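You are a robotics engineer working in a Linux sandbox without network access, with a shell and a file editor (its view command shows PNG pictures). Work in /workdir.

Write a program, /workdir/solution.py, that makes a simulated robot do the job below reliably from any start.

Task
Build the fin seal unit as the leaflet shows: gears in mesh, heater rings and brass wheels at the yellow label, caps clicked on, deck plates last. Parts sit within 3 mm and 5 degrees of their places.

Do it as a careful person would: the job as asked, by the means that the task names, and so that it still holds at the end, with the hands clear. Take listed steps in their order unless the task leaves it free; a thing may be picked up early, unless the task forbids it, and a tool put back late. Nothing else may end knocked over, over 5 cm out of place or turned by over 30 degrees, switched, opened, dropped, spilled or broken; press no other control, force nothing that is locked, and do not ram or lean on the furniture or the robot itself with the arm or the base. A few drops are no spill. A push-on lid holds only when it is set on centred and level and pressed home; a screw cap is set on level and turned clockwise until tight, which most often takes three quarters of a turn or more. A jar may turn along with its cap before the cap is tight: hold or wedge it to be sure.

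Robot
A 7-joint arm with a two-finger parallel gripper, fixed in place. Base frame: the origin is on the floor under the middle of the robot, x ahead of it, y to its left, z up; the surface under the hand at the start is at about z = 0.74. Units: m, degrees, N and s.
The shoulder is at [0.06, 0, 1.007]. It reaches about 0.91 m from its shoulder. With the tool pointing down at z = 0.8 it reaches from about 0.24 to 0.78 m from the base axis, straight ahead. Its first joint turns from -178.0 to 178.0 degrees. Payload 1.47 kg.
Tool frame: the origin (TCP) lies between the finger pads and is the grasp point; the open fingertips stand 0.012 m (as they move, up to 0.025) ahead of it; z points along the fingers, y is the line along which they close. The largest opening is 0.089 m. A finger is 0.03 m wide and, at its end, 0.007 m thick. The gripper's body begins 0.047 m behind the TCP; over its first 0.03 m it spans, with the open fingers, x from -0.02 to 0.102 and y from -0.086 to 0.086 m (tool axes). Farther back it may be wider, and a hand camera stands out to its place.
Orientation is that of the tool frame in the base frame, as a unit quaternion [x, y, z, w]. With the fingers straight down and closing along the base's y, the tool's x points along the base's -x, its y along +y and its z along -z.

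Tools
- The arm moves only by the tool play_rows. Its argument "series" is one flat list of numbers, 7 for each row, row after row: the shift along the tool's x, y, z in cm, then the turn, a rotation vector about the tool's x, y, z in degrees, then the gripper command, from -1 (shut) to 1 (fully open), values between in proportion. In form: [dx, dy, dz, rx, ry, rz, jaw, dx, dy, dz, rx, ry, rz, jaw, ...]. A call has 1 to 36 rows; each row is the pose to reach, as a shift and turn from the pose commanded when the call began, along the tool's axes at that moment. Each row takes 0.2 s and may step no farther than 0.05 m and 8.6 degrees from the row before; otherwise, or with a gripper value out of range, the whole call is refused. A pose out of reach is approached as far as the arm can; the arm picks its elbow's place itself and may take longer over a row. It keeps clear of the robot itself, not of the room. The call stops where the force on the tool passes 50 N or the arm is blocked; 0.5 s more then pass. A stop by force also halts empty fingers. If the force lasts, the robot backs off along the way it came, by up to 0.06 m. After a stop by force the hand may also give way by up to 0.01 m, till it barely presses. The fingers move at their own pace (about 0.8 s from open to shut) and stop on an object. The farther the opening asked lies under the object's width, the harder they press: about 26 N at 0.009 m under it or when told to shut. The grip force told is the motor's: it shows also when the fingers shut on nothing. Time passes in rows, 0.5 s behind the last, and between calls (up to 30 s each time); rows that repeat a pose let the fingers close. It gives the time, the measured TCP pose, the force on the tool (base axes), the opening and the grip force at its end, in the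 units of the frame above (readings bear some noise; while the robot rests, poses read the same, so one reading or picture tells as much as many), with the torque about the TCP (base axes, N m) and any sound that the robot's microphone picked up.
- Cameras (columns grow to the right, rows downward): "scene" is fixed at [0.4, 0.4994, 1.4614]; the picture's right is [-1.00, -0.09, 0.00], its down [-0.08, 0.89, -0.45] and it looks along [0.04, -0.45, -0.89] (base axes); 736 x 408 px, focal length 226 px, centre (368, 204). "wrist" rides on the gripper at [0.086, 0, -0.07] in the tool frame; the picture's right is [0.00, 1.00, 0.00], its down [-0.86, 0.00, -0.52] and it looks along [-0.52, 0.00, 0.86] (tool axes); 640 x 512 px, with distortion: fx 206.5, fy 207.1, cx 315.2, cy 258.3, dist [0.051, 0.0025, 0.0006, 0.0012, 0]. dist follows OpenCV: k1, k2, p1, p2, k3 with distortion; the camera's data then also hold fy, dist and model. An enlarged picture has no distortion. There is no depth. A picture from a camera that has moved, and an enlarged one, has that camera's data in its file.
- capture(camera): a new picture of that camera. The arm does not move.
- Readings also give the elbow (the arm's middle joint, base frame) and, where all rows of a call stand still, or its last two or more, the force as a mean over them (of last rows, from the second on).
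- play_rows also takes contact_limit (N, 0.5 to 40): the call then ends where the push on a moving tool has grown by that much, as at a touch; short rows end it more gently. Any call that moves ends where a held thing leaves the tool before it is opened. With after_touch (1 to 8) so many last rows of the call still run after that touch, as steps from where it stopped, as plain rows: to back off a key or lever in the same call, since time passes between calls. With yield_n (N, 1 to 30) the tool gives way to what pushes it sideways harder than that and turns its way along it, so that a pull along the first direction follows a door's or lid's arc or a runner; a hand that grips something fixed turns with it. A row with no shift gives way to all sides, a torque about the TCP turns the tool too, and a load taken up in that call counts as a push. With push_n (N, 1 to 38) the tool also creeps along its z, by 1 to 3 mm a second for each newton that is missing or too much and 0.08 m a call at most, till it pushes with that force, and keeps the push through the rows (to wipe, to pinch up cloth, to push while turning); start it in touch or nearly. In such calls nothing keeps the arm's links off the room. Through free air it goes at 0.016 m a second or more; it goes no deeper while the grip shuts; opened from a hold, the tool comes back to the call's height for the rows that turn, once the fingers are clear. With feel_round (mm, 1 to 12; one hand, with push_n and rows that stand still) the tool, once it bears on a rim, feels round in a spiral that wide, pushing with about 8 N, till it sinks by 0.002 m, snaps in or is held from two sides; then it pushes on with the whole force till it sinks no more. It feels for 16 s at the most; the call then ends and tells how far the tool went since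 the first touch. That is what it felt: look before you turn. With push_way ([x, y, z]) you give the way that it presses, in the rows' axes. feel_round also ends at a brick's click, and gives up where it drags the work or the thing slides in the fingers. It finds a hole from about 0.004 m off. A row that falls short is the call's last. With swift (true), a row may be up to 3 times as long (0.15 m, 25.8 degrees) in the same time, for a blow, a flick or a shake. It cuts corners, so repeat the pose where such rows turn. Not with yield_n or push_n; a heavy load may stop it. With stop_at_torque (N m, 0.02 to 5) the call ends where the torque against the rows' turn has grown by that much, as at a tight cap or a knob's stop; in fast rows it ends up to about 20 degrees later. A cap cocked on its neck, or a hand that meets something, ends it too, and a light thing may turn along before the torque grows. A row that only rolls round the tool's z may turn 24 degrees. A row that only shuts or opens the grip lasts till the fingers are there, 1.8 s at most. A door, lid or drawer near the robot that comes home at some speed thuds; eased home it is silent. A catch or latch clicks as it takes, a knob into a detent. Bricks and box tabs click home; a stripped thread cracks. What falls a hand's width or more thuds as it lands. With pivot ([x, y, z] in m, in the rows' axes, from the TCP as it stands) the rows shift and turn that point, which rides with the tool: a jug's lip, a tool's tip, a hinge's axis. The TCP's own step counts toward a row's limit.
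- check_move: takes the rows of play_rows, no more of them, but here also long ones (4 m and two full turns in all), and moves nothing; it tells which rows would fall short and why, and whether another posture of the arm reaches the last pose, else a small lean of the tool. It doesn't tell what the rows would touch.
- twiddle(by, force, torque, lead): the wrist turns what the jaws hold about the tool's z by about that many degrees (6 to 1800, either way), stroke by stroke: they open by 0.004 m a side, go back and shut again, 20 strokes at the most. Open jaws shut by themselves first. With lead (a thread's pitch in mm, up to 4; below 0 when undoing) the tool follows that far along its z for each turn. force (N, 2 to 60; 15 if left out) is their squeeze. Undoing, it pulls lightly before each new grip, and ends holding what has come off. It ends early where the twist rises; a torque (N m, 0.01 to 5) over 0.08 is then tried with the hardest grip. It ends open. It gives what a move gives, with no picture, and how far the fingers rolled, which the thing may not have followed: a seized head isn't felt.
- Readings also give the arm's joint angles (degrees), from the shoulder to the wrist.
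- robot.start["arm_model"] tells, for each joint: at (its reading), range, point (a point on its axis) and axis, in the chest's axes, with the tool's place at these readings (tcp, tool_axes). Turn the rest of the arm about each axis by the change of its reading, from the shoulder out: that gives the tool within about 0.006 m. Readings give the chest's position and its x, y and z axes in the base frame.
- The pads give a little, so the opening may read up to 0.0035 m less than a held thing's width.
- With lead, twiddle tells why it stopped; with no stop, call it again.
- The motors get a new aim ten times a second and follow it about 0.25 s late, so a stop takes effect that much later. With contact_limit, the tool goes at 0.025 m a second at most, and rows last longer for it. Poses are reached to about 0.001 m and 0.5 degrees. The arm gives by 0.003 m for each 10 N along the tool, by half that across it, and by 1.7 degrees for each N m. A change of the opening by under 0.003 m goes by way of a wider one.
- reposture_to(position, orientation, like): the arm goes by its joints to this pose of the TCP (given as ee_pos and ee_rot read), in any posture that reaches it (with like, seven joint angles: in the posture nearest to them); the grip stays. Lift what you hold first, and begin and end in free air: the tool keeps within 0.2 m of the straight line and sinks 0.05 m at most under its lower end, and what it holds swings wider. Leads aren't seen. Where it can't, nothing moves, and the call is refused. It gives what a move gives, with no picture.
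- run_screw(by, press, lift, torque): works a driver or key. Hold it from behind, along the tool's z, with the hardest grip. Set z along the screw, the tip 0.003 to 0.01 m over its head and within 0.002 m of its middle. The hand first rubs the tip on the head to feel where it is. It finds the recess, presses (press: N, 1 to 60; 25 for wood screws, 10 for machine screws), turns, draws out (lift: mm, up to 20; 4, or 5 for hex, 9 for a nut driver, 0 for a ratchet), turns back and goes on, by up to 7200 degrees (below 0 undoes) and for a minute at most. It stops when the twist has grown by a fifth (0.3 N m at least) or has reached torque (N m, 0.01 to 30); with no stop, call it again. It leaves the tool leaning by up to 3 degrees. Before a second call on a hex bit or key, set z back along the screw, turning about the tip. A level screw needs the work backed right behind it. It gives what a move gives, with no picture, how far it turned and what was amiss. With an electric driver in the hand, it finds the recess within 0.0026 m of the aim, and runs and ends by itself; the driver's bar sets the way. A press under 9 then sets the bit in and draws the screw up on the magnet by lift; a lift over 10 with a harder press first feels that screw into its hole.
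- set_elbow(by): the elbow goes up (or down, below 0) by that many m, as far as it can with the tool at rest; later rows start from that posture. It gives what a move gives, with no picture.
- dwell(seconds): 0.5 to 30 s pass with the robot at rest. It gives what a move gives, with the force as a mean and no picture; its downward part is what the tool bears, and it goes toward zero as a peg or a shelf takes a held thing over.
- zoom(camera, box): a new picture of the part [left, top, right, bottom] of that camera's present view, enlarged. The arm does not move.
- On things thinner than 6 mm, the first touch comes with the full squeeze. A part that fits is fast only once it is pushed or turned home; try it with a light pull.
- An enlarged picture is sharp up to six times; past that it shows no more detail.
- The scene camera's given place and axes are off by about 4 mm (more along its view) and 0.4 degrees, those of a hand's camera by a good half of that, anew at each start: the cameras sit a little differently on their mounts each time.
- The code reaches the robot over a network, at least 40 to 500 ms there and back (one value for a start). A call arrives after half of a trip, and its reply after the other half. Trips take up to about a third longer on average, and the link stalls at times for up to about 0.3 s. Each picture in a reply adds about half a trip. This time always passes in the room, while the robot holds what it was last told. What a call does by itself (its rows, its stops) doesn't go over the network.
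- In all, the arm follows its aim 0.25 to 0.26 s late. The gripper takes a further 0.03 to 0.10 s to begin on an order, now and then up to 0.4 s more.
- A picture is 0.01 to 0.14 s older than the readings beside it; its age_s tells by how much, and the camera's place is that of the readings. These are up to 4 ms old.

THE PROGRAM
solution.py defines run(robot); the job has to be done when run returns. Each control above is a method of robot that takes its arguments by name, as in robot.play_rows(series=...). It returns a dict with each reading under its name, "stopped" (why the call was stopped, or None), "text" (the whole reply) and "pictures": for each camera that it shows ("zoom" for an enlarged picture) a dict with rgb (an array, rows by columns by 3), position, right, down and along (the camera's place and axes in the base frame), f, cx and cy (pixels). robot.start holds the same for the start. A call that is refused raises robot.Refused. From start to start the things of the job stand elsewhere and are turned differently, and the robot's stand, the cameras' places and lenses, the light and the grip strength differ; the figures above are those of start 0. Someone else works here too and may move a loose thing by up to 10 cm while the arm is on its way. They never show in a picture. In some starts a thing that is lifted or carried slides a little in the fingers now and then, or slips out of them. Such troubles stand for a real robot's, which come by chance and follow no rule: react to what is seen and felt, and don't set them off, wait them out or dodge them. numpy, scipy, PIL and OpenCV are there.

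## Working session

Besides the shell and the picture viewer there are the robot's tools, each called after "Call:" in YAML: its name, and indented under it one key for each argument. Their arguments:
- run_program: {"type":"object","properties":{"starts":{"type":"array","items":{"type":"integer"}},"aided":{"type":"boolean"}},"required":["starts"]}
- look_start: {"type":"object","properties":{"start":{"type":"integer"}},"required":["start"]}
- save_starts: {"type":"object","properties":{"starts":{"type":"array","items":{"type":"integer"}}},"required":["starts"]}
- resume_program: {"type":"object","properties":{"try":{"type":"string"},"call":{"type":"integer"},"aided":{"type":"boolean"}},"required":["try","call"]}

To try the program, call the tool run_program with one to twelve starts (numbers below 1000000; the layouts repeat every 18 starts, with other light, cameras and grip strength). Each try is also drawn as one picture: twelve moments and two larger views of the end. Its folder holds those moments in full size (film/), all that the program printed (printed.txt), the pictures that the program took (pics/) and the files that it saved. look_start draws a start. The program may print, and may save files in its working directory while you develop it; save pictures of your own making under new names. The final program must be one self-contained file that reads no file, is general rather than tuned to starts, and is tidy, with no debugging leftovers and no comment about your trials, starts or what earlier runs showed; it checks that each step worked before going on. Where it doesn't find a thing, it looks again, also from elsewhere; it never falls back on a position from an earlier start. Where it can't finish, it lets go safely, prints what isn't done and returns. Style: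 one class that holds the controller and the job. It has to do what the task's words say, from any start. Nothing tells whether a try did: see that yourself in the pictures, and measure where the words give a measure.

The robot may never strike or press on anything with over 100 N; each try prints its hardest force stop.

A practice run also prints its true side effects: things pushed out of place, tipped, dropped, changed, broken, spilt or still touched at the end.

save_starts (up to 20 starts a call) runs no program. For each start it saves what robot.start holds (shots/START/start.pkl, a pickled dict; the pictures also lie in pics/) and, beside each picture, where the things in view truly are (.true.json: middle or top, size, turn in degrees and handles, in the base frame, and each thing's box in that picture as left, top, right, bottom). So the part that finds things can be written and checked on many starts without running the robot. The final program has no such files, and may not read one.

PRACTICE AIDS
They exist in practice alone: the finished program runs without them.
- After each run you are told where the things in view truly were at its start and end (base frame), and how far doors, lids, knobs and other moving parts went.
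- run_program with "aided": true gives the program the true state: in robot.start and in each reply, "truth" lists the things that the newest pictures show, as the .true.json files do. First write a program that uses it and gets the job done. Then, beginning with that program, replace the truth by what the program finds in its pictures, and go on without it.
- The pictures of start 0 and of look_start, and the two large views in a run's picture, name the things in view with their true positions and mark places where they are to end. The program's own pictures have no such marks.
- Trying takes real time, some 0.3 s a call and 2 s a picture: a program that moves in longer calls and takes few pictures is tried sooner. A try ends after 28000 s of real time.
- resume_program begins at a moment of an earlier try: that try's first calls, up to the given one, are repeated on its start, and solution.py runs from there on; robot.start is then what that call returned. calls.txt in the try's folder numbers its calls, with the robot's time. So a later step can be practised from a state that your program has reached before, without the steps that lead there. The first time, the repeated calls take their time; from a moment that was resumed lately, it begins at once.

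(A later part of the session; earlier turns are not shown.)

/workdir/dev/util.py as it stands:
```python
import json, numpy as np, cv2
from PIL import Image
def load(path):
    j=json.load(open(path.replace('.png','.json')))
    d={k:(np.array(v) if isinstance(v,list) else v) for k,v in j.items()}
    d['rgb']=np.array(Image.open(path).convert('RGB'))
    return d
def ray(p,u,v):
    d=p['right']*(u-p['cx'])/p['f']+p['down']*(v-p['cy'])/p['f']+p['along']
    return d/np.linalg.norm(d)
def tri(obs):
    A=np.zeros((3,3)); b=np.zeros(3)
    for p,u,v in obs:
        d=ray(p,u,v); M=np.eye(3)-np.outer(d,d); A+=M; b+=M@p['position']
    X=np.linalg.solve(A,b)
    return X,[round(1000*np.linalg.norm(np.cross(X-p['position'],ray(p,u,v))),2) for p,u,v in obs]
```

```bash
cd /workdir; sed -n 420,900p dev/src.py
```

```text
        found = []
        for name, kind in KINDS.items():
            if not kind.band:
                continue
            face = (reach >= kind.band[0]) & (reach <= kind.band[1])
            rim = (reach >= kind.radius + MM) & (reach <= kind.radius + 6 * MM)
            match = cv2.filter2D(maps[name], -1, (face / face.sum() - rim / rim.sum()).astype(np.float32))
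            peaks = (match == cv2.dilate(match, np.ones((9, 9), np.uint8))) & (match > 0.25)
            for cell in np.argwhere(peaks)[:, ::-1]:
                xy = corner + cell * step
                wall = (foot - xy) * (kind.floor or kind.height) / above
                score = self.likeness(maps, name, cell, step, wall)
                on_post = self.covers("base", self.base, xy + (foot - xy) * (POST_TOP - 0.012) / above)
                if score > (0.7 if on_post else 0.4):
                    xy = xy - (foot - xy) * (0.012 - 0.8 * (kind.floor or kind.height)) / above
                    found.append({"name": name, "frame": self.flat(xy), "score": score})
        return found

    def likeness(self, maps, name, cell, step, wall):
        """How much the spot looks like that part, standing free; wall is where its side shows."""
        kind = KINDS[name]
        angles = np.arange(96) * 2 * np.pi / 96
        spokes = np.c_[np.cos(angles), np.sin(angles)]

        def ring(layer, inner, outer, shift=0.0):
            radii = np.linspace(inner, outer, 4)[:, None, None]
            return self.sample(maps[layer], cell + (radii * spokes + shift) / step).mean(0)

        beyond = kind.radius + 3.5 * MM, kind.radius + 7 * MM, np.outer(spokes @ wall > 0, wall)
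        free = (ring("seen", *beyond) - ring("deck plate" if name == "idler" else name, *beyond)).mean()
        shape = 0.0 if name == "idler" else free ** 3
        if kind.teeth:
            wave = np.exp(1j * kind.teeth * angles)
            teeth = max(abs((ring(layer, kind.root + MM, kind.radius - MM, np.array(shift)) * wave).mean())
                        for shift in itertools.product((-1.5 * MM, 0, 1.5 * MM), repeat=2)
                        for layer in (name, "light"))
            shape = max(shape, free * self.ramp(teeth, 0.04, 0.1))
        return float(shape * ring(name, *kind.band).mean() * self.ramp(ring("table", *beyond).mean(), 0.15, 0.6))

    def oblongs(self, layer, corner, half_size):
        """The places where a map shows a filled rectangle of that size, best first."""
        x, y = np.meshgrid(*[np.arange(-40, 41) * MAP_STEP] * 2)
        best, turns = np.zeros_like(layer), np.zeros_like(layer)
        for turn in np.arange(0, 180, 2.5):
            c, s = np.cos(np.radians(turn)), np.sin(np.radians(turn))
            out = np.maximum(abs(c * x + s * y) - half_size[0], abs(c * y - s * x) - half_size[1])
            inside = self.ramp(out, MAP_STEP / 2, -MAP_STEP / 2)
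            rim = self.ramp(out, 3.5 * MAP_STEP, 2.5 * MAP_STEP) - inside
            match = cv2.filter2D(layer, -1, inside / inside.sum() - rim / rim.sum())
            turns[match > best] = turn
            best = np.maximum(best, match)
        peaks = (best == cv2.dilate(best, np.ones((15, 15), np.uint8))) & (best > 0.4)
        return sorted(({"frame": self.flat(corner + MAP_STEP * np.array([col, row]), turns[row, col]),
                        "score": float(best[row, col])} for row, col in np.argwhere(peaks)),
                      key=lambda thing: -thing["score"])

    def find_base(self, red, gold):
        """The red plate, turned so that the yellow label lies where it should."""
        for thing in self.oblongs(red, self.map_corner, BASE_HALF):
            spots = np.array([[x, y, 0] for x in np.linspace(*LABELS[1], 8) for y in np.linspace(-0.07, -0.05, 5)])
            frames = [Frame(thing["frame"].pos, self.spin(turn) * thing["frame"].rot) for turn in (0, 180)]
            label = [self.sample(gold, (self.place(f, spots)[:, :2] - self.map_corner) / MAP_STEP).mean()
                     for f in frames]
            self.note("base", thing["score"], thing["frame"].pos * 1000, np.array(label))  #D
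            if max(label) > 0.05 + 2 * min(label):
                return frames[int(np.argmax(label))]
        return None

    def find_leaflet(self, paper):
        """Points on the leaflet's face, which leans back from the edge that it stands on."""
        block = np.ones((5, 5), np.uint8)
        paper = cv2.morphologyEx(cv2.morphologyEx(paper.astype(np.uint8), cv2.MORPH_CLOSE, block), cv2.MORPH_OPEN, block)
        sides = []
        for contour in cv2.findContours(paper, cv2.RETR_EXTERNAL, cv2.CHAIN_APPROX_NONE)[0]:
            if cv2.contourArea(contour) * MAP_STEP ** 2 > 0.015:
                hull = self.map_corner + MAP_STEP * cv2.approxPolyDP(cv2.convexHull(contour), 3, True)[:, 0]
                sides += [(a, b) for a, b in zip(hull, np.roll(hull, -1, 0)) if self.polar((a + b) / 2)[0] > 0.5]
        if sides:
            a, b = max(sides, key=lambda side: self.wrap(self.polar(side[0])[1] - self.polar(side[1])[1]))
            back = self.spin(90).apply(np.r_[b - a, 0]) / np.linalg.norm(b - a)
            self.note("leaflet", a * 1000, b * 1000, back)  #D
            self.leaflet = np.array([np.r_[a + s * (b - a), self.table] + h * (UP + 0.55 * back)
                                     for s in np.linspace(0, 1, 30) for h in np.linspace(0, 0.27, 19)])

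    def covers(self, name, frame, xy):
        """Whether the point lies on the base or the part."""
        x, y, _ = np.abs(self.local(frame, np.r_[xy[:2], self.table]))
        half = {"base": BASE_HALF, "deck plate": PLATE_HALF}.get(name)
        if half:
            return x < half[0] + 5 * MM and y < half[1] + 5 * MM
        return np.hypot(x, y) < KINDS[name].radius + 7 * MM

    def remember(self, found):
        """Adds sightings to the list of loose parts; of two at one place, the larger and clearer stays."""
        kept = []
        for part in sorted(found, key=lambda p: -p["score"] - 10 * KINDS[p["name"]].radius) + self.loose:
            xy = part["frame"].pos
            if not (self.covers("base", self.base, xy) or self.polar(xy)[0] > 0.95
                    or any(self.covers(other["name"], other["frame"], xy) for other in kept)):
                kept.append(part)
        self.loose = kept

    def survey(self, side, radius):
        """Sweeps the hand's camera over the table, from one end to the other, and maps it."""
        views, bearings = [], []

        def view_at(bearing):
            goal = Frame(self.around(radius, bearing, self.table + 0.34), self.downward(bearing + 90 * side))
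            self.posture(goal)
            corners = [self.place(goal, [x, y, 0.34]) for x in (-0.3, 0.26) for y in (-0.45, 0.45)]
            views.append(self.look(np.array(corners), 285, "survey"))
            bearings.append(bearing)
            maps = self.top_view(views[-1], self.map_corner, MAP_SIZE, MAP_STEP, self.table + 0.008)
            views[-1]["maps"] = maps
            beyond = np.array([self.around(r, bearing + way * a, 0)[:2] for r in np.arange(0.35, 0.88, 0.03)
                               for a in (8, 12, 16)])
            return self.sample(maps["table"], (beyond - self.map_corner) / MAP_STEP).mean() > 0.12

        first = self.polar(self.aim.pos)[1]
        for way, bearing in ((1, first), (-1, first - 22)):
            while view_at(bearing) and abs(bearing) < 135:
                bearing += 22 * way
        self.digest(views)

    def digest(self, views):
        """Joins the views of a sweep into one map and finds the things on it."""
        cells = self.map_corner + MAP_STEP * np.dstack(np.meshgrid(np.arange(MAP_SIZE), np.arange(MAP_SIZE)))
        nearest = np.argmin([np.linalg.norm(cells - view["position"][:2], axis=2) + 9 * (1 - view["maps"]["seen"])
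                             for view in views], axis=0)
        ever = {name: np.max([view["maps"][name] for view in views], axis=0)
                for name in ("base", "label", "table", "heater ring")}
        self.bare = np.choose(nearest, [view["maps"]["table"] for view in views]) > 0.5
        self.base = self.base or self.find_base(np.maximum(ever["base"], ever["label"]) * (1 - ever["table"]),
                                                ever["label"])
        if self.base is None:
            return
        metal = np.choose(nearest, [view["maps"]["deck plate"] for view in views])
        plates = [dict(thing, name="deck plate") for thing in self.oblongs(metal, self.map_corner, PLATE_HALF)
                  if thing["score"] > 0.62]
        paper = (ever["heater ring"] + ever["base"] > 0.5) & (ever["table"] < 0.5)
        for frame, half in [(self.base, BASE_HALF)] + [(plate["frame"], PLATE_HALF) for plate in plates]:
            inside = np.abs(self.local(frame, np.c_[cells.reshape(-1, 2), np.zeros(MAP_SIZE ** 2)])[:, :2])
            paper &= (inside > np.add(half, 0.012)).any(1).reshape(paper.shape)
        if not len(self.leaflet):
            self.find_leaflet(paper)
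        self.loose = []
        self.remember(plates + [part for view in views for part in self.round_parts(view, view["position"], 0.42)])
        self.note("map", [(p["name"][:5], round(p["score"], 2), *np.round(p["frame"].pos[:2] * 1000).astype(int).tolist()) for p in self.loose])  #D

    # ---------------------------------------------------------------- measuring by edges

    def edges(self, name, eye):
        """The edges of a thing that a camera at eye (in the thing's frame) can see."""
        if name == "base":
            edges = [self.rectangle((-0.12484, 0.12484), (-0.06773, 0.06773), 0.0151, 8 * MM)]
            edges += [self.rectangle(xs, LABEL_Y, 0.0178, 5 * MM) for xs in LABELS]
            for sx, sy in itertools.product((-1, 1), repeat=2):
                edges += [self.rectangle(np.multiply(sx, POST_X), np.multiply(sy, POST_Y), POST_TOP, 3 * MM),
                          self.circle(sx * HOT[1][0], sy * HOT[1][1], SHAFT_TOP, 4.06 * MM, 12)]
            return np.vstack(edges)
        kind = KINDS[name]
        if name == "deck plate":
            length = (-PLATE_HALF[0], PLATE_HALF[0])
            sheet = self.rectangle(length, (-PLATE_HALF[1], 0.0123), kind.floor, 3 * MM)
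            return np.vstack([sheet[sheet[:, 1] < 0.012], self.rectangle(length, RAIL_Y, kind.height, 3 * MM)]
                             + [self.circle(x, HOLE_Y, kind.floor, HOLE_RADIUS) for x in (-PIN[0], PIN[0])])
        edges = [self.circle(0, 0, kind.height, r, int(24 + 2000 * r)) for r in kind.rims]
        if kind.teeth:
            edges.append(self.teeth_edges(kind, eye))
        else:
            foot = self.circle(0, 0, 0.5 * MM, kind.radius, int(24 + 1000 * kind.radius))
            edges.append(foot[np.einsum("ij,ij->i", foot[:, :2], eye[:2] - foot[:, :2]) > 0.02 * kind.radius])
        return np.vstack(edges)

    def teeth_edges(self, kind, eye):
        """The upper and lower edges of a gear's teeth, where they stand against the background."""
        depths, widths = np.array([4.1, 2.1, 0.8, 0]) * MM, np.array([1.55, 1.5, 1.0, 0.6]) * MM
        tooth = [[kind.radius - d, side * w, 0, side, -slope, 0]
                 for d, w, slope in zip(depths, widths, (0, 0.2, 0.45)) for side in (-1, 1)]
        tooth = np.array(tooth + [[kind.radius, 0, 0, 0, -1, 0]], float)
        gap = self.spin(180 / kind.teeth)
        tooth = np.vstack([tooth, np.r_[gap.apply([kind.root, 0, 0]), gap.apply([0, -1, 0])]])
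        ring = np.vstack([np.hstack([turn.apply(tooth[:, :3]), turn.apply(tooth[:, 3:])])
                          for turn in (self.spin(360 * i / kind.teeth) for i in range(kind.teeth))])
        edges = np.vstack([ring, ring + [0, 0, kind.floor, 0, 0, 0]])
        outside = edges[:, :3] + 0.3 * MM * np.cross(UP, edges[:, 3:])
        heights = np.r_[np.linspace(0, kind.floor, 8), np.linspace(kind.floor, kind.height, 5)][:, None, None]
        rays = outside + (eye - outside) * (heights - outside[:, 2:]) / (eye[2] - outside[:, 2:])
        radius = np.hypot(rays[..., 0], rays[..., 1])
        aside = radius * np.abs(self.wrap(np.arctan2(rays[..., 1], rays[..., 0]), 2 * np.pi / kind.teeth))
        solid = (radius < kind.root) | (aside < np.interp(radius, kind.radius - depths, widths, right=-1))
        solid[8:] = radius[8:] < kind.grip / 2
        return edges[~solid.any(0)]

    def visible(self, view, name, frame):
        """The edges of a thing that lie in the picture and are not behind the fingers."""
        edges = self.edges(name, self.local(frame, view["position"]))
        points = self.place(frame, edges[:, :3])
        uv = self.project(view, points)
        shown = ((uv > 6) & (uv < np.subtract(view["rgb"].shape[1::-1], 6))).all(1)
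        eye = self.local(view["tool"], view["position"])
        way = self.local(view["tool"], points) - eye
        for x in (0.015, 0.0, -0.015):
            share = np.clip((x - eye[0]) / np.minimum(way[:, :1], -1e-6), 0.5, 1)
            crossing = self.place(view["tool"], eye + share * way)
            shown &= self.hand_gaps(view["tool"], view["opening"], crossing)[:, :3].min(1) > 0.8 * MM
        return edges[shown]

    def normals(self, view, frame, edges):
        """Where the edges lie in the picture, and the directions across them."""
        points = self.place(frame, edges[:, :3])
        uv = self.project(view, points)
        along = self.project(view, points + 1e-4 * frame.rot.apply(edges[:, 3:])) - uv
        return uv, along[:, ::-1] * [-1, 1] / np.linalg.norm(along, axis=1, keepdims=True)

    def strength(self, slopes, uv, normals):
        """How sharply the picture changes across each direction."""
        weights = np.stack([normals[:, 0] ** 2, 2 * normals[:, 0] * normals[:, 1], normals[:, 1] ** 2], 1)
        return np.sqrt(np.maximum((self.sample(slopes, uv) * weights).sum(-1), 0))

    def scale(self, view, frame):
        """Pixels to a metre, at the thing."""
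        return view["f"] / ((frame.pos - view["position"]) @ view["axes"][2])

    def best_match(self, view, name, frames, shifts):
        """Of the frames, each moved by each shift, the one whose edges fit the picture best."""
        blur = max(0.7, 0.35 * MM * self.scale(view, frames[0]))
        slopes = cv2.GaussianBlur(view["slopes"], (0, 0), blur)
        best = (-1, None)
        for frame in frames:
            edges = self.visible(view, name, frame)
            if len(edges) < 12:
                continue
            _, normals = self.normals(view, frame, edges)
            uv = self.project(view, self.place(frame, edges[:, :3]) + shifts[:, None])
            across = self.strength(slopes, uv, normals)
            along = self.strength(slopes, uv, normals[:, ::-1] * [-1, 1])
            scores = ((across - along) / (across + along + 0.02)).mean(1)
            if scores.max() > best[0]:
                best = scores.max(), Frame(frame.pos + shifts[scores.argmax()], frame.rot)
        if best[1] is None:
            raise Trouble(f"the {name} is out of view")
        return best[1]

    def fit(self, views, name, frame, freedom, ranges, calibrate=False):
        """Fits a thing's edges to the pictures; gives its frame and the share of edges that agree.

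        freedom holds how far it may shift (m) along and turn (degrees) about its own axes;
        ranges holds how far from each edge the picture is searched, round by round.
        """
        spread = np.r_[freedom[:3], np.radians(freedom[3:]), [0.006] * 3 * calibrate, [0.004] * 3 * calibrate]
        shown = [self.visible(view, name, frame) for view in views]
        if sum(map(len, shown)) < 12:
            return frame, 0.0
        mount, x = self.mount, np.zeros(len(spread))

        def unpack(x):
            x = x * spread
            moved = self.chain(frame, Frame(x[:3], Rotation.from_rotvec(x[3:6])))
            return moved, mount + x[6:] if calibrate else mount

        def misses(x, matches):
            moved, seat = unpack(x)
            return np.concatenate([((self.project(view, self.place(moved, edges[:, :3]), seat) - uv) * n).sum(1)
                                   for view, edges, (uv, n, _) in zip(views, shown, matches)])

        for reach in ranges:
            moved, self.mount = unpack(x)
            matches = [self.nearest_edges(view, moved, edges, reach) for view, edges in zip(views, shown)]
            clear = np.concatenate([match[2] for match in matches])
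            noise = np.concatenate([np.full(len(edges), 0.3 + 0.12 * reach * self.scale(view, moved))
                                    for view, edges in zip(views, shown)])
            for _ in range(4):
                miss = misses(x, matches)
                slope = np.array([misses(x + 1e-3 * e, matches) - miss for e in np.eye(len(x))]).T / 1e-3
                weight = clear / (noise ** 2 + miss ** 2) / 4
                x -= np.linalg.solve(slope.T * weight @ slope + np.eye(len(x)), slope.T * weight @ miss + x)
        moved, self.mount = unpack(x)
        return moved, float((clear & (np.abs(misses(x, matches)) < 2 * noise)).mean())

    def nearest_edges(self, view, frame, edges, reach):
        """For each point of a model's edges, the picture's edge beside it and whether there is one."""
        uv, normals = self.normals(view, frame, edges)
        span = max(2.0, reach * self.scale(view, frame))
        steps = np.arange(-span - 0.5, span + 0.75, 0.5)
        across = self.strength(view["slopes"], uv + steps[:, None, None] * normals, normals)
        peaks = (across[1:-1] >= across[2:]) & (across[1:-1] > across[:-2])
        rating = np.sqrt(across[1:-1]) * peaks * np.exp(-(steps[1:-1, None] / span) ** 2)
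        at, each = rating.argmax(0) + 1, np.arange(len(uv))
        before, peak, after = (across[at + i, each] for i in (-1, 0, 1))
        offset = steps[at] + np.clip(0.25 * (before - after) / np.minimum(before - 2 * peak + after, -1e-9), -0.5, 0.5)
        found = uv + offset[:, None] * normals
        along = self.strength(view["slopes"], found, normals[:, ::-1] * [-1, 1])
        return found, normals, (rating.max(0) > 0) & (peak > 0.012) & (peak > 1.5 * along)

    @staticmethod
    def grid(reach, step):
        span = np.arange(-reach, reach + step / 2, step)
        return np.array([[x, y, 0] for x in span for y in span])

    def measure(self, view, name, frame):
        """The exact frame of a level part that lies within a few millimetres of the given one."""
        kind = KINDS[name]
        if name == "deck plate":
            turns = np.add.outer([0, 180], np.arange(-2.5, 2.6, 0.5)).ravel()
            shifts = self.grid(8 * MM, 0.8 * MM)
        else:
            turns = np.arange(9) * 40 / kind.teeth if kind.teeth else [0]
            shifts = self.grid(5 * MM, 0.5 * MM)
        frame = self.best_match(view, name, [Frame(frame.pos, self.spin(t) * frame.rot) for t in turns], shifts)
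        turn = 3.0 if len(turns) > 1 else 0.0
        return self.fit([view], name, frame, (2 * MM, 2 * MM, 0, 0, 0, turn), (1.0 * MM, 0.7 * MM, 0.5 * MM))

    def span(self, name, frame, margin):
        """Points round a thing, for a picture that takes it in."""
        if name == "base":
            points = np.array([[x * BASE_HALF[0], y * BASE_HALF[1], z] for x in (-1, 1) for y in (-1, 1)
                               for z in (0, POST_TOP)])
        else:
            points = self.outline(name)
            points = np.vstack([points, points * [1, 1, 0]])
        outward = points * [1, 1, 0] / np.linalg.norm(points[:, :2], axis=1, keepdims=True)
        return self.place(frame, points + margin * outward)

    def overlook(self, point, heading, tilt, distance):
        """The pose from which the hand's camera sees the point well above the fingers."""
        rot = self.downward(heading, tilt)
        sight = self.eye_axes.T @ [0, -0.34, 0.94]
        return self.in_reach(Frame(point - rot.apply(self.eye + distance * sight), rot))

    def calibrate(self):
        """Views the base from all sides: gives its frame, the table's height and the camera's seat."""
        views, bearing = [], self.polar(self.base.pos)[1]
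        for turn, tilt in ((140, 0), (70, 28), (0, 0), (-70, 28), (-140, 0)):
            self.travel(self.overlook(self.base.pos + 0.04 * UP, bearing + turn, tilt, 0.27))
            views.append(self.look(self.span("base", self.base, 0.015), 290, "cal"))
        turned = [Frame(self.base.pos, self.spin(t) * self.base.rot) for t in np.arange(-3, 3.1, 0.5)]
        frame = self.best_match(views[2], "base", turned, self.grid(12 * MM, MM))
        for ranges in ((6, 6, 4), (3, 2, 1.5, 1, 1)):
            frame, share = self.fit(views, "base", frame, (0.01, 0.01, 0.01, 0, 0, 3), np.multiply(ranges, MM), True)
        self.note("calibrated", share, frame.pos * 1000, self.yaw(frame.rot), np.degrees(self.mount[:3]), self.mount[3:] * 1000)  #D
        if share < 0.5:
            raise Trouble("the base could not be measured")
        self.base, self.table = frame, frame.pos[2]

    # ---------------------------------------------------------------- picking

    def seat(self, slot):
        return self.chain(self.base, Frame(np.r_[slot.xy, slot.z], self.spin(slot.turn)))

    def grasp(self, name, frame, heading, tilt=0.0):
        """The tool's pose for taking the part, the fingertips' lowest corner just over its floor."""
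        kind, lean = KINDS[name], np.radians(tilt)
        point = self.place(frame, [0, np.mean(RAIL_Y) if name == "deck plate" else 0, 0])
        tip = point + (kind.floor + 2.5 * MM + 0.015 * np.sin(lean)) * UP
        if tilt:
            tip += self.spin(heading).apply([0.0105 * np.cos(lean), 0, 0])
        rot = self.downward(heading, tilt)
        return Frame(tip - self.fingertip(kind.grip) * rot.apply(UP), rot)

    def raised(self, tool):
        return Frame(np.r_[tool.pos[:2], self.table + TRAVEL_HEIGHT], tool.rot)

    def rate(self, tool, opening, obstacles):
        """How good a pose is to come down to: room for the hand, then an easy posture."""
        lack = min(self.spare_reach(tool), self.spare_reach(self.raised(tool)), 0)
        turn = abs(self.wrist_turn(tool))
        return (min(self.clearance(tool, opening, obstacles), 0.008) + 30 * lack - (turn > WRIST_TURN)
                - 1e-5 * abs(turn - 90) - 3e-6 * abs(self.wrist_turn(tool) - self.wrist_turn(self.aim)))

    def choose_grasp(self, part):
        """The heading and tilt for taking a part; the hand leans only for what lies far out."""
        name, frame = part["name"], part["frame"]
        bearing = self.polar(frame.pos)[1]
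        if name == "deck plate":
            ways = [(self.yaw(frame.rot) + turn, 0) for turn in (0, 180)]
        else:
            ways = [(bearing + turn, 0) for turn in range(-160, 161, 10)]
            ways += [(bearing + turn, tilt) for turn in range(-30, 31, 10) for tilt in (20, 30, 40, 50)]
        obstacles, opening = self.obstacles(part), KINDS[name].grip + 0.012
        rating = [self.rate(self.grasp(name, frame, *way), opening, obstacles) - 0.007 * (way[1] > 0)
                  - 1e-5 * abs(way[1] - 35) for way in ways]
        self.note("grasp way", np.array(ways[int(np.argmax(rating))]) - [bearing, 0], "rating", 1000 * max(rating), "r", self.polar(frame.pos)[0])  #D
        return ways[int(np.argmax(rating))]

    def sight(self, name, frame, half):
        """Looks round a place; gives the part of that kind that lies nearest to it, if any."""
        view = self.look(self.place(frame, self.circle(0, 0, 0.01, half)[:, :3]), 400, "sight")
        found = self.round_parts(view, frame.pos, half)
        if name == "deck plate":
            corner, size = frame.pos[:2] - 0.24, int(0.48 / MAP_STEP)
            maps = self.top_view(view, corner, size, MAP_STEP, self.table + 0.01)
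            found += [dict(thing, name=name) for thing in self.oblongs(maps[name], corner, PLATE_HALF)]
        self.loose = [part for part in self.loose if part["frame"] is not frame]
        self.remember(found)
        same = [part for part in self.loose if part["name"] == name and any(part is f for f in found)]
        self.note("sight", [(p["name"][:5], round(p["score"], 2)) for p in found])  #D
        return min(same, key=lambda part: np.linalg.norm(part["frame"].pos - frame.pos), default=None)

    def pick(self, part):
        """Takes the part from the table and lifts it; gives the tilt that this needed."""
        name, kind = part["name"], KINDS[part["name"]]
        self.opening = FULL_OPENING
        way = self.choose_grasp(part)
        self.travel(self.in_reach(self.raised(self.grasp(name, part["frame"], *way))))
        part = self.sight(name, part["frame"], 0.16 if name == "deck plate" else 0.12)
        if part is None:
            raise Trouble(f"the {name} is not where it was seen")
        if name == "deck plate":
            view = self.look(self.span(name, part["frame"], 0.012), 400, "part")
            part["frame"], share = self.measure(view, name, part["frame"])
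        way = self.choose_grasp(part)
        tool = self.grasp(name, part["frame"], *way)
        self.travel(self.raised(tool))
        self.opening = kind.grip + 0.012
        if not self.line(Frame(tool.pos + 0.04 * UP, tool.rot), contact_limit=8):
            raise Trouble(f"something stands over the {name}")
        view = self.look(self.span(name, part["frame"], 0.01), 400, "part")
        frame, share = self.measure(view, name, part["frame"])
        self.note("measured", name, share, frame.pos * 1000, self.yaw(frame.rot), "moved", (frame.pos - part["frame"].pos) * 1000)  #D
        if share < 0.3:
            raise Trouble(f"the {name} is not where it was seen")
        part["frame"] = frame
        heading = way[0] + (self.wrap(self.yaw(frame.rot) - way[0], 180) if name == "deck plate" else 0)
        tool = self.grasp(name, frame, heading, way[1])
        self.settle(Frame(tool.pos + 0.022 * UP, tool.rot), 0.6 * MM, contact_limit=8)
        if not self.rise(tool.pos[2] - self.measured().pos[2], contact_limit=6):
            raise Trouble(f"the fingers met something beside the {name}")
        self.set_fingers(0.0)
        self.note("gripped", self.state["width"], self.state["grasp_force"], self.state["wrist_force"], self.state["moment"], self.local(self.measured(), tool.pos) * 1000)  #D
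        if abs(self.state["width"] - kind.grip + MM) > 3 * MM:
            raise Trouble(f"the {name} is not between the fingers")
        hold = self.chain(self.invert(self.measured()), frame)
        hold.pos[1] = self.chain(self.invert(tool), frame).pos[1]
        self.held = name, hold
        self.loose = [other for other in self.loose if other is not part]
        self.look(self.span(name, frame, 0.008), 400, "grip")  #D
        return way[1]

    # ---------------------------------------------------------------- putting down

    def free_spot(self):
        """A bare place on the table, well within reach, for the part in the hand."""
        name, hold = self.held
        room = cv2.distanceTransform(self.bare.astype(np.uint8), cv2.DIST_L2, 3) * MAP_STEP
        obstacles, turn = self.obstacles(), self.wrist_turn(self.aim)
        tilt = np.degrees(np.arcsin(self.aim.rot.apply([1, 0, 0])[2]))
        here, best = self.polar(self.aim.pos)[1], (-np.inf, None)
        for radius, bearing in itertools.product(np.arange(0.46, 0.68, 0.02), here + np.arange(-60, 61, 2.5)):
            spot = self.around(radius, bearing, self.table)
            col, row = ((spot[:2] - self.map_corner) / MAP_STEP).astype(int)
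            gap = min(room[row, col], np.linalg.norm(obstacles[:, :2] - spot[:2], axis=1).min()) - KINDS[name].radius
            if gap > 0.01:
                rot = self.downward(bearing + turn, tilt)
                tool = Frame(spot - rot.apply(hold.pos), rot)
                rating = (min(gap, 0.04) + min(self.clearance(tool, KINDS[name].grip + 0.012, obstacles), 0.02)
                          - 0.02 * np.linalg.norm(tool.pos[:2] - self.aim.pos[:2]))
                if rating > best[0]:
                    best = rating, tool
        if best[1] is None:
            raise Trouble("there is no free place on the table")
        return best[1]

    def put_down(self):
        """Lays the part in the hand on a free place; gives it as a loose part."""
        name, hold = self.held
        tool = self.free_spot()
        self.travel(self.raised(tool))
        self.line(Frame(tool.pos - 3 * MM * UP, tool.rot), contact_limit=4)
        frame = self.chain(self.measured(), hold)
        self.note("put down", frame.pos * 1000, self.state["joint angles"])  #D
        self.let_go()
        part = {"name": name, "frame": self.flat(frame.pos, self.yaw(frame.rot)), "score": 1.0}
        self.loose.append(part)
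        return part

    def let_go(self):
        self.set_fingers(KINDS[self.held[0]].grip + 0.008)
        self.held = None
        self.rise(self.table + TRAVEL_HEIGHT - self.aim.pos[2])
```

```bash
cd /workdir; sed -n 900,980p dev/src.py; cat dev/build.py; cat dev/off.py; cat dev/sh.py; cat dev/e4.py; ls runs; ls dev
```

```text
    # ---------------------------------------------------------------- fitting

    def tool_for(self, goal):
        """The tool's pose that brings the part in the hand to the goal."""
        return self.chain(goal, self.invert(self.held[1]))

    def choose_turn(self, slot):
        """Of the turns at which the part fits its place, the one that leaves the hand most room."""
        kind = KINDS[slot.name]
        turns = [0] if slot.name == "deck plate" else np.arange(0, 360, 360 / (kind.teeth or 45))
        obstacles, seat = self.obstacles(slot), self.seat(slot)
        rating = [self.rate(self.tool_for(Frame(seat.pos, self.spin(t) * seat.rot)), kind.grip + 0.008, obstacles)
                  for t in turns]
        self.note("place rating", 1000 * max(rating))  #D
        return turns[int(np.argmax(rating))]

    def check_base(self):
        view = self.look(self.span("base", self.base, 0.01), 230, "base")
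        frame, share = self.fit([view], "base", self.base, (3 * MM, 3 * MM, 0, 0, 0, 2), (2 * MM, MM, MM))
        self.note("base", share, self.local(self.base, frame.pos) * 1000, self.yaw(frame.rot) - self.yaw(self.base.rot))  #D

    def check_hold(self):
        name, hold = self.held
        expected = self.chain(self.measured(), hold)
        view = self.look(self.span(name, expected, 0.008), 400, "hold")
        turn = 3.0 if KINDS[name].teeth else 0.3 if name == "deck plate" else 0
        frame, share = self.fit([view], name, expected, (2 * MM, 2 * MM, 0, 0, 0, turn), (1.5 * MM, MM, 0.7 * MM, 0.5 * MM))
        self.note("hold", share, (self.local(self.measured(), frame.pos) - hold.pos) * 1000, self.yaw(frame.rot) - self.yaw(expected.rot), "w", self.state["width"])  #D

    def install(self, slot):
        turn = self.choose_turn(slot)
        seat = self.seat(slot)
        goal = Frame(seat.pos, self.spin(turn) * seat.rot)
        tool = self.tool_for(goal)
        self.travel(self.raised(tool))
        self.check_base()
        top = {"idler": STUB_TOP, "deck plate": PIN_TOP}.get(slot.name, SHAFT_TOP)
        over = Frame(tool.pos + (top - slot.z + 5 * MM) * UP, tool.rot)
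        self.line(over, contact_limit=8)
        self.settle(over)
        self.check_hold()
        self.note("over", self.local(self.measured(), over.pos) * 1000, self.wrist_turn(tool), self.state["joint angles"])  #D
        limit = 30 if slot.name == "cap" else 8
        for _ in range(8):
            left = self.measured().pos[2] - tool.pos[2]
            free = self.rise(-min(left + 4 * MM, 0.015), contact_limit=limit)
            self.note("  down", self.local(tool, self.measured().pos) * 1000, self.state["wrist_force"], self.state["moment"], {k: v for k, v in self.state.items() if "sound" in k or "heard" in k})  #D
            if not free or left < 0.011:
                break
        if slot.name == "cap":  #D
            self.note(self.state["text"])  #D
        self.let_go()
        self.done.append(slot)
        self.look(self.span(slot.name, seat, 0.03), 400, "after")  #D

    # ---------------------------------------------------------------- the job

    def build(self):
        self.survey(1, 0.57)
        self.calibrate()
        for slot in SLOTS:
            self.note("==", slot)  #D
            try:
                part = max((p for p in self.loose if p["name"] == slot.name), key=lambda p: p["score"])
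                while self.pick(part):
                    part = self.put_down()
                self.install(slot)
            except Trouble as trouble:
                print(slot.name, trouble)
                return


def run(robot):
    FinSealBuilder(robot).build()
import sys,re
s=open('/workdir/dev/src.py').read()
if len(sys.argv)>1 and sys.argv[1]=='final':
    s=''.join(l for l in s.splitlines(True) if not l.rstrip().endswith('#D'))
    s=re.sub(r'\n{3,}(?=    )','\n\n',s)
open('/workdir/solution.py','w').write(s)
import sys,glob,pickle,time,json,os,io; sys.path.insert(0,'/workdir/dev')
from src import *
import src
from PIL import Image
class Fake:
    def __init__(s): s.start=pickle.load(open('/workdir/shots/0/start.pkl','rb'))
def make():
    cwd=os.getcwd(); os.chdir('/tmp'); b=FinSealBuilder(Fake()); os.chdir(cwd); b.log=sys.stdout; return b
def view(b,f):
    d=pickle.load(open(f,'rb')); b.mount=d['mount'].copy(); b.table=d['table']; b.base=d['base'] and Frame(*d['base'])
    b.state=dict(b.state,ee_pos=d['tool'][0],ee_rot=d['tool'][1].as_quat(),width=d['width'])
    b.held=d.get('held') and (d['held'][0],Frame(*d['held'][1]))
    v=b.prepare(d['picture']); v['raw']=d['picture']['rgb']; return v
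def draw(b,v,name,frame,gain=1):
    im=np.clip(v['raw'].astype(float)*gain,0,255).astype(np.uint8).copy(); e=b.visible(v,name,frame)
    for u in b.project(v,b.place(frame,e[:,:3])): cv2.circle(im,(int(round(u[0])),int(round(u[1]))),1,(0,255,0),-1)
    return im
def sheet(ims,out,cols=4,sc=0.6):
    w,h=int(640*sc),int(512*sc); rows=(len(ims)+cols-1)//cols; S=np.zeros((h*rows,w*cols,3),np.uint8)
    for i,im in enumerate(ims):
        t=None
        if isinstance(im,tuple): im,t=im
        k=min(w/im.shape[1],h/im.shape[0]); im=cv2.resize(im,None,fx=k,fy=k,interpolation=cv2.INTER_AREA)[:h,:w].copy()
        if t: cv2.putText(im,str(t),(3,13),0,0.45,(255,255,0),1)
        S[(i//cols)*h:(i//cols)*h+im.shape[0],(i%cols)*w:(i%cols)*w+im.shape[1]]=im
    Image.fromarray(S).save(out)
from off import *
run,tag=sys.argv[1:3]; cols=int(sys.argv[3]) if len(sys.argv)>3 else 5; sc=float(sys.argv[4]) if len(sys.argv)>4 else 0.5
fs=[]
for t in tag.split(','):
    if t[0].isdigit():
        a,_,b=t.partition('-'); fs+=[f for k in range(int(a),int(b or a)+1) for f in glob.glob(f'runs/{run}/v{k:03d}_*.pkl')]
    else: fs+=sorted(glob.glob(f'runs/{run}/v*_{t}.pkl'))
sheet([(pickle.load(open(f,'rb'))['picture']['rgb'],os.path.basename(f)[:-4]) for f in fs],'pics/a.png',cols,sc)
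from off import *
b=make(); ims=[]
for f in sorted(glob.glob(f'runs/{sys.argv[1]}/v*_hold.pkl')):
    v=view(b,f); name,hold=b.held; fr=b.chain(b.measured(),hold)
    ims.append((draw(b,v,name,fr,1.3),os.path.basename(f)))
sheet(ims,'pics/a.png',5,0.55)
002_start1
003_start2
004_start2
005_start1
006_start1
007_start1
008_start18
008_start19
008_start20
008_start21
008_start22
008_start23
008_start24
008_start25
008_start26
009_start27
009_start28
009_start29
009_start30
009_start31
009_start32
009_start33
009_start34
009_start35
010_start1
build.py
det.py
e1.py
e2.py
e3.py
e4.py
fit.py
head.py
mosaic.py
off.py
sh.py
sheet.py
src.py
t1.py
t2.py
t3.py
t4.py
util.py
vis.py
```

View /workdir/start0/pics/000_scene.png

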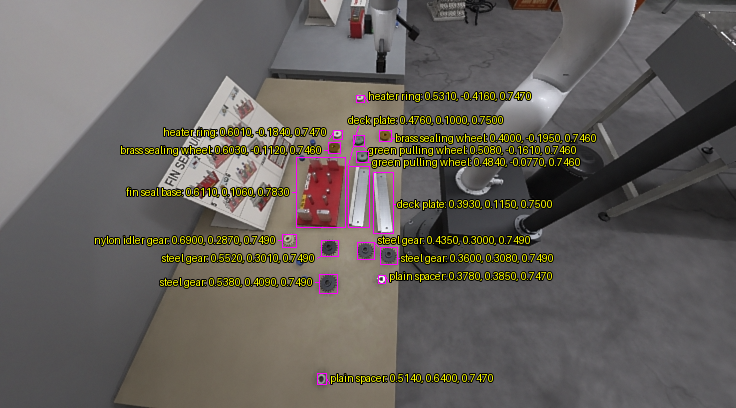

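```bash
cd /workdir; grep -E "==|hold|gripped|measured" runs/010_start1/log.txt | cut -c1-170 | head -90; ls runs/010_start1 | grep -v pkl; cat dev/e2.py
```

```text
[50s p12] == Slot(name='steel gear', xy=(0.045, -0.025), z=0.017, turn=0)
[59s p14] measured steel gear 0.855 [438.52 155.7  738.88] 0.264 moved [ 0.77 -1.05  0.  ]
[66s p14] gripped 0.021 28.1 [-0.1, 0.0, 0.2] [0.0, -0.04, 0.04] [-0.81  0.41  0.26]
[74s p17] hold 0.801 [0.07 0.27 0.  ] 0.023 w 0.021
[82s p18] == Slot(name='steel gear', xy=(0.045, 0.025), z=0.017, turn=9)
[96s p20] measured steel gear 0.798 [551.38 134.75 738.88] 7.709 moved [0.39 0.48 0.  ]
[104s p20] gripped 0.021 28.2 [-0.8, 1.0, 2.6] [-0.03, 0.0, 0.0] [-0.07  0.06  0.26]
[110s p23] hold 0.78 [-1.07 -0.05 -0.  ] 2.004 w 0.021
[119s p24] == Slot(name='steel gear', xy=(-0.045, -0.025), z=0.017, turn=0)
[128s p26] measured steel gear 0.793 [431.99 255.03 738.88] 16.561 moved [0.52 1.29 0.  ]
[134s p26] gripped 0.022 27.9 [0.5, 0.8, 0.7] [0.0, -0.02, 0.0] [ 0.65 -0.18 -0.44]
[143s p29] hold 0.812 [-0.21 -0.05 -0.  ] 0.182 w 0.022
[151s p30] == Slot(name='steel gear', xy=(-0.045, 0.025), z=0.017, turn=9)
[159s p32] measured steel gear 0.787 [535.09 241.39 738.88] 10.978 moved [-0.45  0.18  0.  ]
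[165s p32] gripped 0.021 27.7 [-0.3, 0.2, 0.5] [0.02, 0.04, -0.02] [ 1.19  1.16 -0.04]
[174s p35] hold 0.5 [ 0.02 -0.24 -0.  ] 0.701 w 0.021
[181s p36] == Slot(name='idler', xy=(0.0, 0.025), z=0.017, turn=0)
[187s p38] measured idler 0.619 [717.78  95.48 738.88] 2.483 moved [0.43 0.24 0.  ]
[193s p38] gripped 0.021 28.2 [0.4, -0.3, 1.1] [0.02, 0.02, 0.0] [-0.09  0.48  1.36]
[204s p41] hold 0.776 [-0.  -0.1  0. ] 4.109 w 0.02
[209s p42] == Slot(name='heater ring', xy=(0.045, -0.025), z=0.036, turn=0)
[219s p44] measured heater ring 0.569 [ 447.62 -490.67  738.88] 0.0 moved [0.67 0.75 0.  ]
[223s p44] gripped 0.035 28.2 [-0.4, 0.1, 0.0] [0.0, -0.04, 0.03] [ 0.36  0.38 -0.12]
[233s p47] hold 0.586 [-0.25  0.12  0.  ] 0.0 w 0.035
[239s p48] == Slot(name='heater ring', xy=(0.045, 0.025), z=0.036, turn=0)
[249s p50] measured heater ring 0.67 [ 380.92 -453.98  738.88] 0.0 moved [-1.05 -0.39  0.  ]
[255s p50] gripped 0.034 27.8 [0.8, 0.0, 0.6] [0.0, -0.02, -0.04] [-0.54  0.74  0.48]
[266s p53] hold 0.516 [-0.64  0.07 -0.  ] 0.0 w 0.034
[273s p54] == Slot(name='spacer', xy=(-0.045, -0.025), z=0.036, turn=0)
[281s p56] measured spacer 0.436 [557.29 365.56 738.88] 0.0 moved [-0.36 -0.49  0.  ]
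[288s p56] gripped 0.021 28.3 [0.2, -0.3, 0.8] [0.03, -0.02, -0.01] [-0.21  0.85  0.37]
[297s p59] hold 0.674 [-0.46  0.36  0.  ] 0.0 w 0.021
[303s p60] == Slot(name='spacer', xy=(-0.045, 0.025), z=0.036, turn=0)
[310s p62] measured spacer 0.777 [707.8  202.25 738.88] 0.0 moved [ 0.86 -0.87  0.  ]
[316s p62] gripped 0.021 28.1 [-0.6, -0.2, 0.2] [0.01, 0.02, -0.03] [ 0.83 -0.14 -1.04]
[324s p65] hold 0.841 [0.55 0.35 0.  ] 0.0 w 0.021
[332s p66] == Slot(name='brass wheel', xy=(0.045, -0.025), z=0.05, turn=0)
[341s p68] measured brass wheel 0.903 [ 566.79 -331.01  738.88] 0.0 moved [0.35 0.34 0.  ]
[348s p68] gripped 0.049 27.8 [-0.2, 0.1, 0.5] [-0.02, 0.0, -0.02] [ 0.54  0.62 -0.04]
[358s p71] hold 0.5 [0.06 0.27 0.  ] 0.0 w 0.049
[363s p72] == Slot(name='brass wheel', xy=(0.045, 0.025), z=0.05, turn=0)
[370s p74] measured brass wheel 0.919 [ 411.44 -316.86  738.88] 0.0 moved [0.53 0.76 0.  ]
[377s p74] gripped 0.05 27.4 [0.7, 0.0, -0.6] [0.0, 0.0, -0.01] [0.69 0.8  0.55]
[388s p77] hold 0.266 [-0.02  0.17  0.  ] 0.0 w 0.05
[394s p78] == Slot(name='green wheel', xy=(-0.045, -0.025), z=0.05, turn=0)
[403s p80] measured green wheel 0.554 [ 430.52 -213.35  738.88] 0.0 moved [0.05 0.07 0.  ]
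[410s p80] gripped 0.049 27.0 [0.0, -0.2, 0.6] [-0.01, 0.0, 0.01] [-0.18 -0.21 -0.15]
[419s p83] hold 0.657 [-0.    0.06  0.  ] 0.0 w 0.049
[425s p84] == Slot(name='green wheel', xy=(-0.045, 0.025), z=0.05, turn=0)
[435s p86] measured green wheel 0.605 [ 552.93 -255.3   738.88] 0.0 moved [ 0.04 -0.1   0.  ]
[443s p86] gripped 0.049 27.6 [-0.2, 0.0, 1.9] [-0.03, -0.01, 0.0] [1.38 0.04 0.85]
[453s p89] hold 0.295 [-0.02  0.02  0.  ] 0.0 w 0.049
[457s p90] == Slot(name='cap', xy=(0.045, -0.025), z=0.063, turn=0)
[465s p92] measured cap 0.422 [795.18 253.37 738.88] 0.0 moved [-0.9  -1.47  0.  ]
[471s p92] gripped 0.021 27.8 [0.1, -0.5, 0.0] [0.01, -0.01, 0.03] [0.94 0.04 0.35]
[491s p95] measured cap 0.508 [681.44 280.84 738.88] 0.0 moved [0.42 0.87 0.  ]
[497s p95] gripped 0.022 27.9 [0.2, 0.0, -0.1] [0.01, 0.0, 0.0] [ 0.33  0.87 -0.64]
[508s p98] hold 0.615 [ 0.04  0.32 -0.  ] 0.0 w 0.022
[513s p99] == Slot(name='cap', xy=(0.045, 0.025), z=0.063, turn=0)
[520s p101] measured cap 0.586 [ 724.43 -172.44  738.88] 0.0 moved [0.21 0.89 0.  ]
[526s p101] gripped 0.022 27.9 [-0.4, 0.2, 0.2] [-0.01, -0.03, -0.01] [-0.58 -0.39 -0.13]
[535s p104] hold 0.549 [ 0.37  0.23 -0.  ] 0.0 w 0.022
[539s p105] == Slot(name='cap', xy=(-0.045, -0.025), z=0.063, turn=0)
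[547s p107] measured cap 0.431 [ 495.93 -433.13  738.88] 0.0 moved [-0.34  1.09  0.  ]
[554s p107] gripped 0.021 27.8 [-0.1, 0.5, 1.3] [0.01, 0.01, -0.02] [ 0.29 -0.33 -1.04]
[564s p110] hold 0.708 [-0.95  0.02 -0.  ] 0.0 w 0.021
[569s p111] == Slot(name='cap', xy=(-0.045, 0.025), z=0.063, turn=0)
[577s p113] measured cap 0.552 [625.01 211.96 738.88] 0.0 moved [-0.52  0.67  0.  ]
[581s p113] gripped 0.022 27.8 [0.2, -0.6, 1.0] [-0.02, -0.01, 0.03] [ 0.14  0.58 -0.34]
[588s p116] hold 0.56 [0.07 0.08 0.  ] 0.0 w 0.022
[593s p117] == Slot(name='deck plate', xy=(0.0, 0.028059999999999998), z=0.08, turn=0)
[602s p120] measured deck plate 0.908 [475.67 -50.18 738.88] -90.008 moved [ 0.1  -0.01  0.  ]
[608s p120] gripped 0.012 28.0 [-0.3, -0.8, 0.4] [0.15, -0.04, 0.0] [ 0.48 -0.12 -0.79]
[616s p123] hold 0.863 [0.48 0.63 0.  ] 0.447 w 0.012
[619s p124] == Slot(name='deck plate', xy=(0.0, -0.028059999999999998), z=0.08, turn=180)
[627s p127] measured deck plate 0.901 [386.74 -50.43 738.88] -88.134 moved [0.03 0.17 0.  ]
[634s p127] gripped 0.012 28.3 [0.5, -0.4, -0.3] [-0.01, -0.03, -0.02] [ 1.06 -1.24 -1.49]
[646s p130] hold 0.848 [ 0.23 -0.17  0.  ] -0.02 w 0.012
calls.txt
film
film.png
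log.txt
pics
printed.txt
solution.py
from off import *
from util import load
from mosaic import runs
ims=[]
for k,r in enumerate(runs()):
    b=make(); b.log=io.StringIO(); V=[b.prepare(load(f)) for f in sorted(glob.glob(r+'/pics/*zoom.png'))]
    t=time.time()
    for v in V: v['maps']=b.top_view(v,b.map_corner,MAP_SIZE,MAP_STEP,0.748)
    b.digest(V)
    T=json.load(open(r+'/truth.json')); tb=[o for o in T[0] if o['name']=='fin seal base'][0]
    print(k,np.round((b.base.pos[:2]-tb['centre'][:2])*1000),round(b.wrap(b.yaw(b.base.rot)-tb['yaw'])),' '.join(n[:2]+':'+','.join(str(int(p['score']*10)) for p in b.loose if p['name']==n) for n in KINDS),len(b.leaflet)//570,round(time.time()-t,1))
    im=np.array(Image.open(f'pics/m{k:02d}.png'))
    for p in b.obstacles(): cv2.circle(im,(int(849-(p[1]+0.75)/0.002),int(559-(p[0]+0.1)/0.002)),1,(0,255,0),-1)
    ims.append(im[:400])
S=np.vstack([np.hstack(ims[i:i+3]) for i in range(0,18,3)]); Image.fromarray(cv2.resize(S,None,fx=.6,fy=.6,interpolation=cv2.INTER_AREA)).save('pics/a.png')
```

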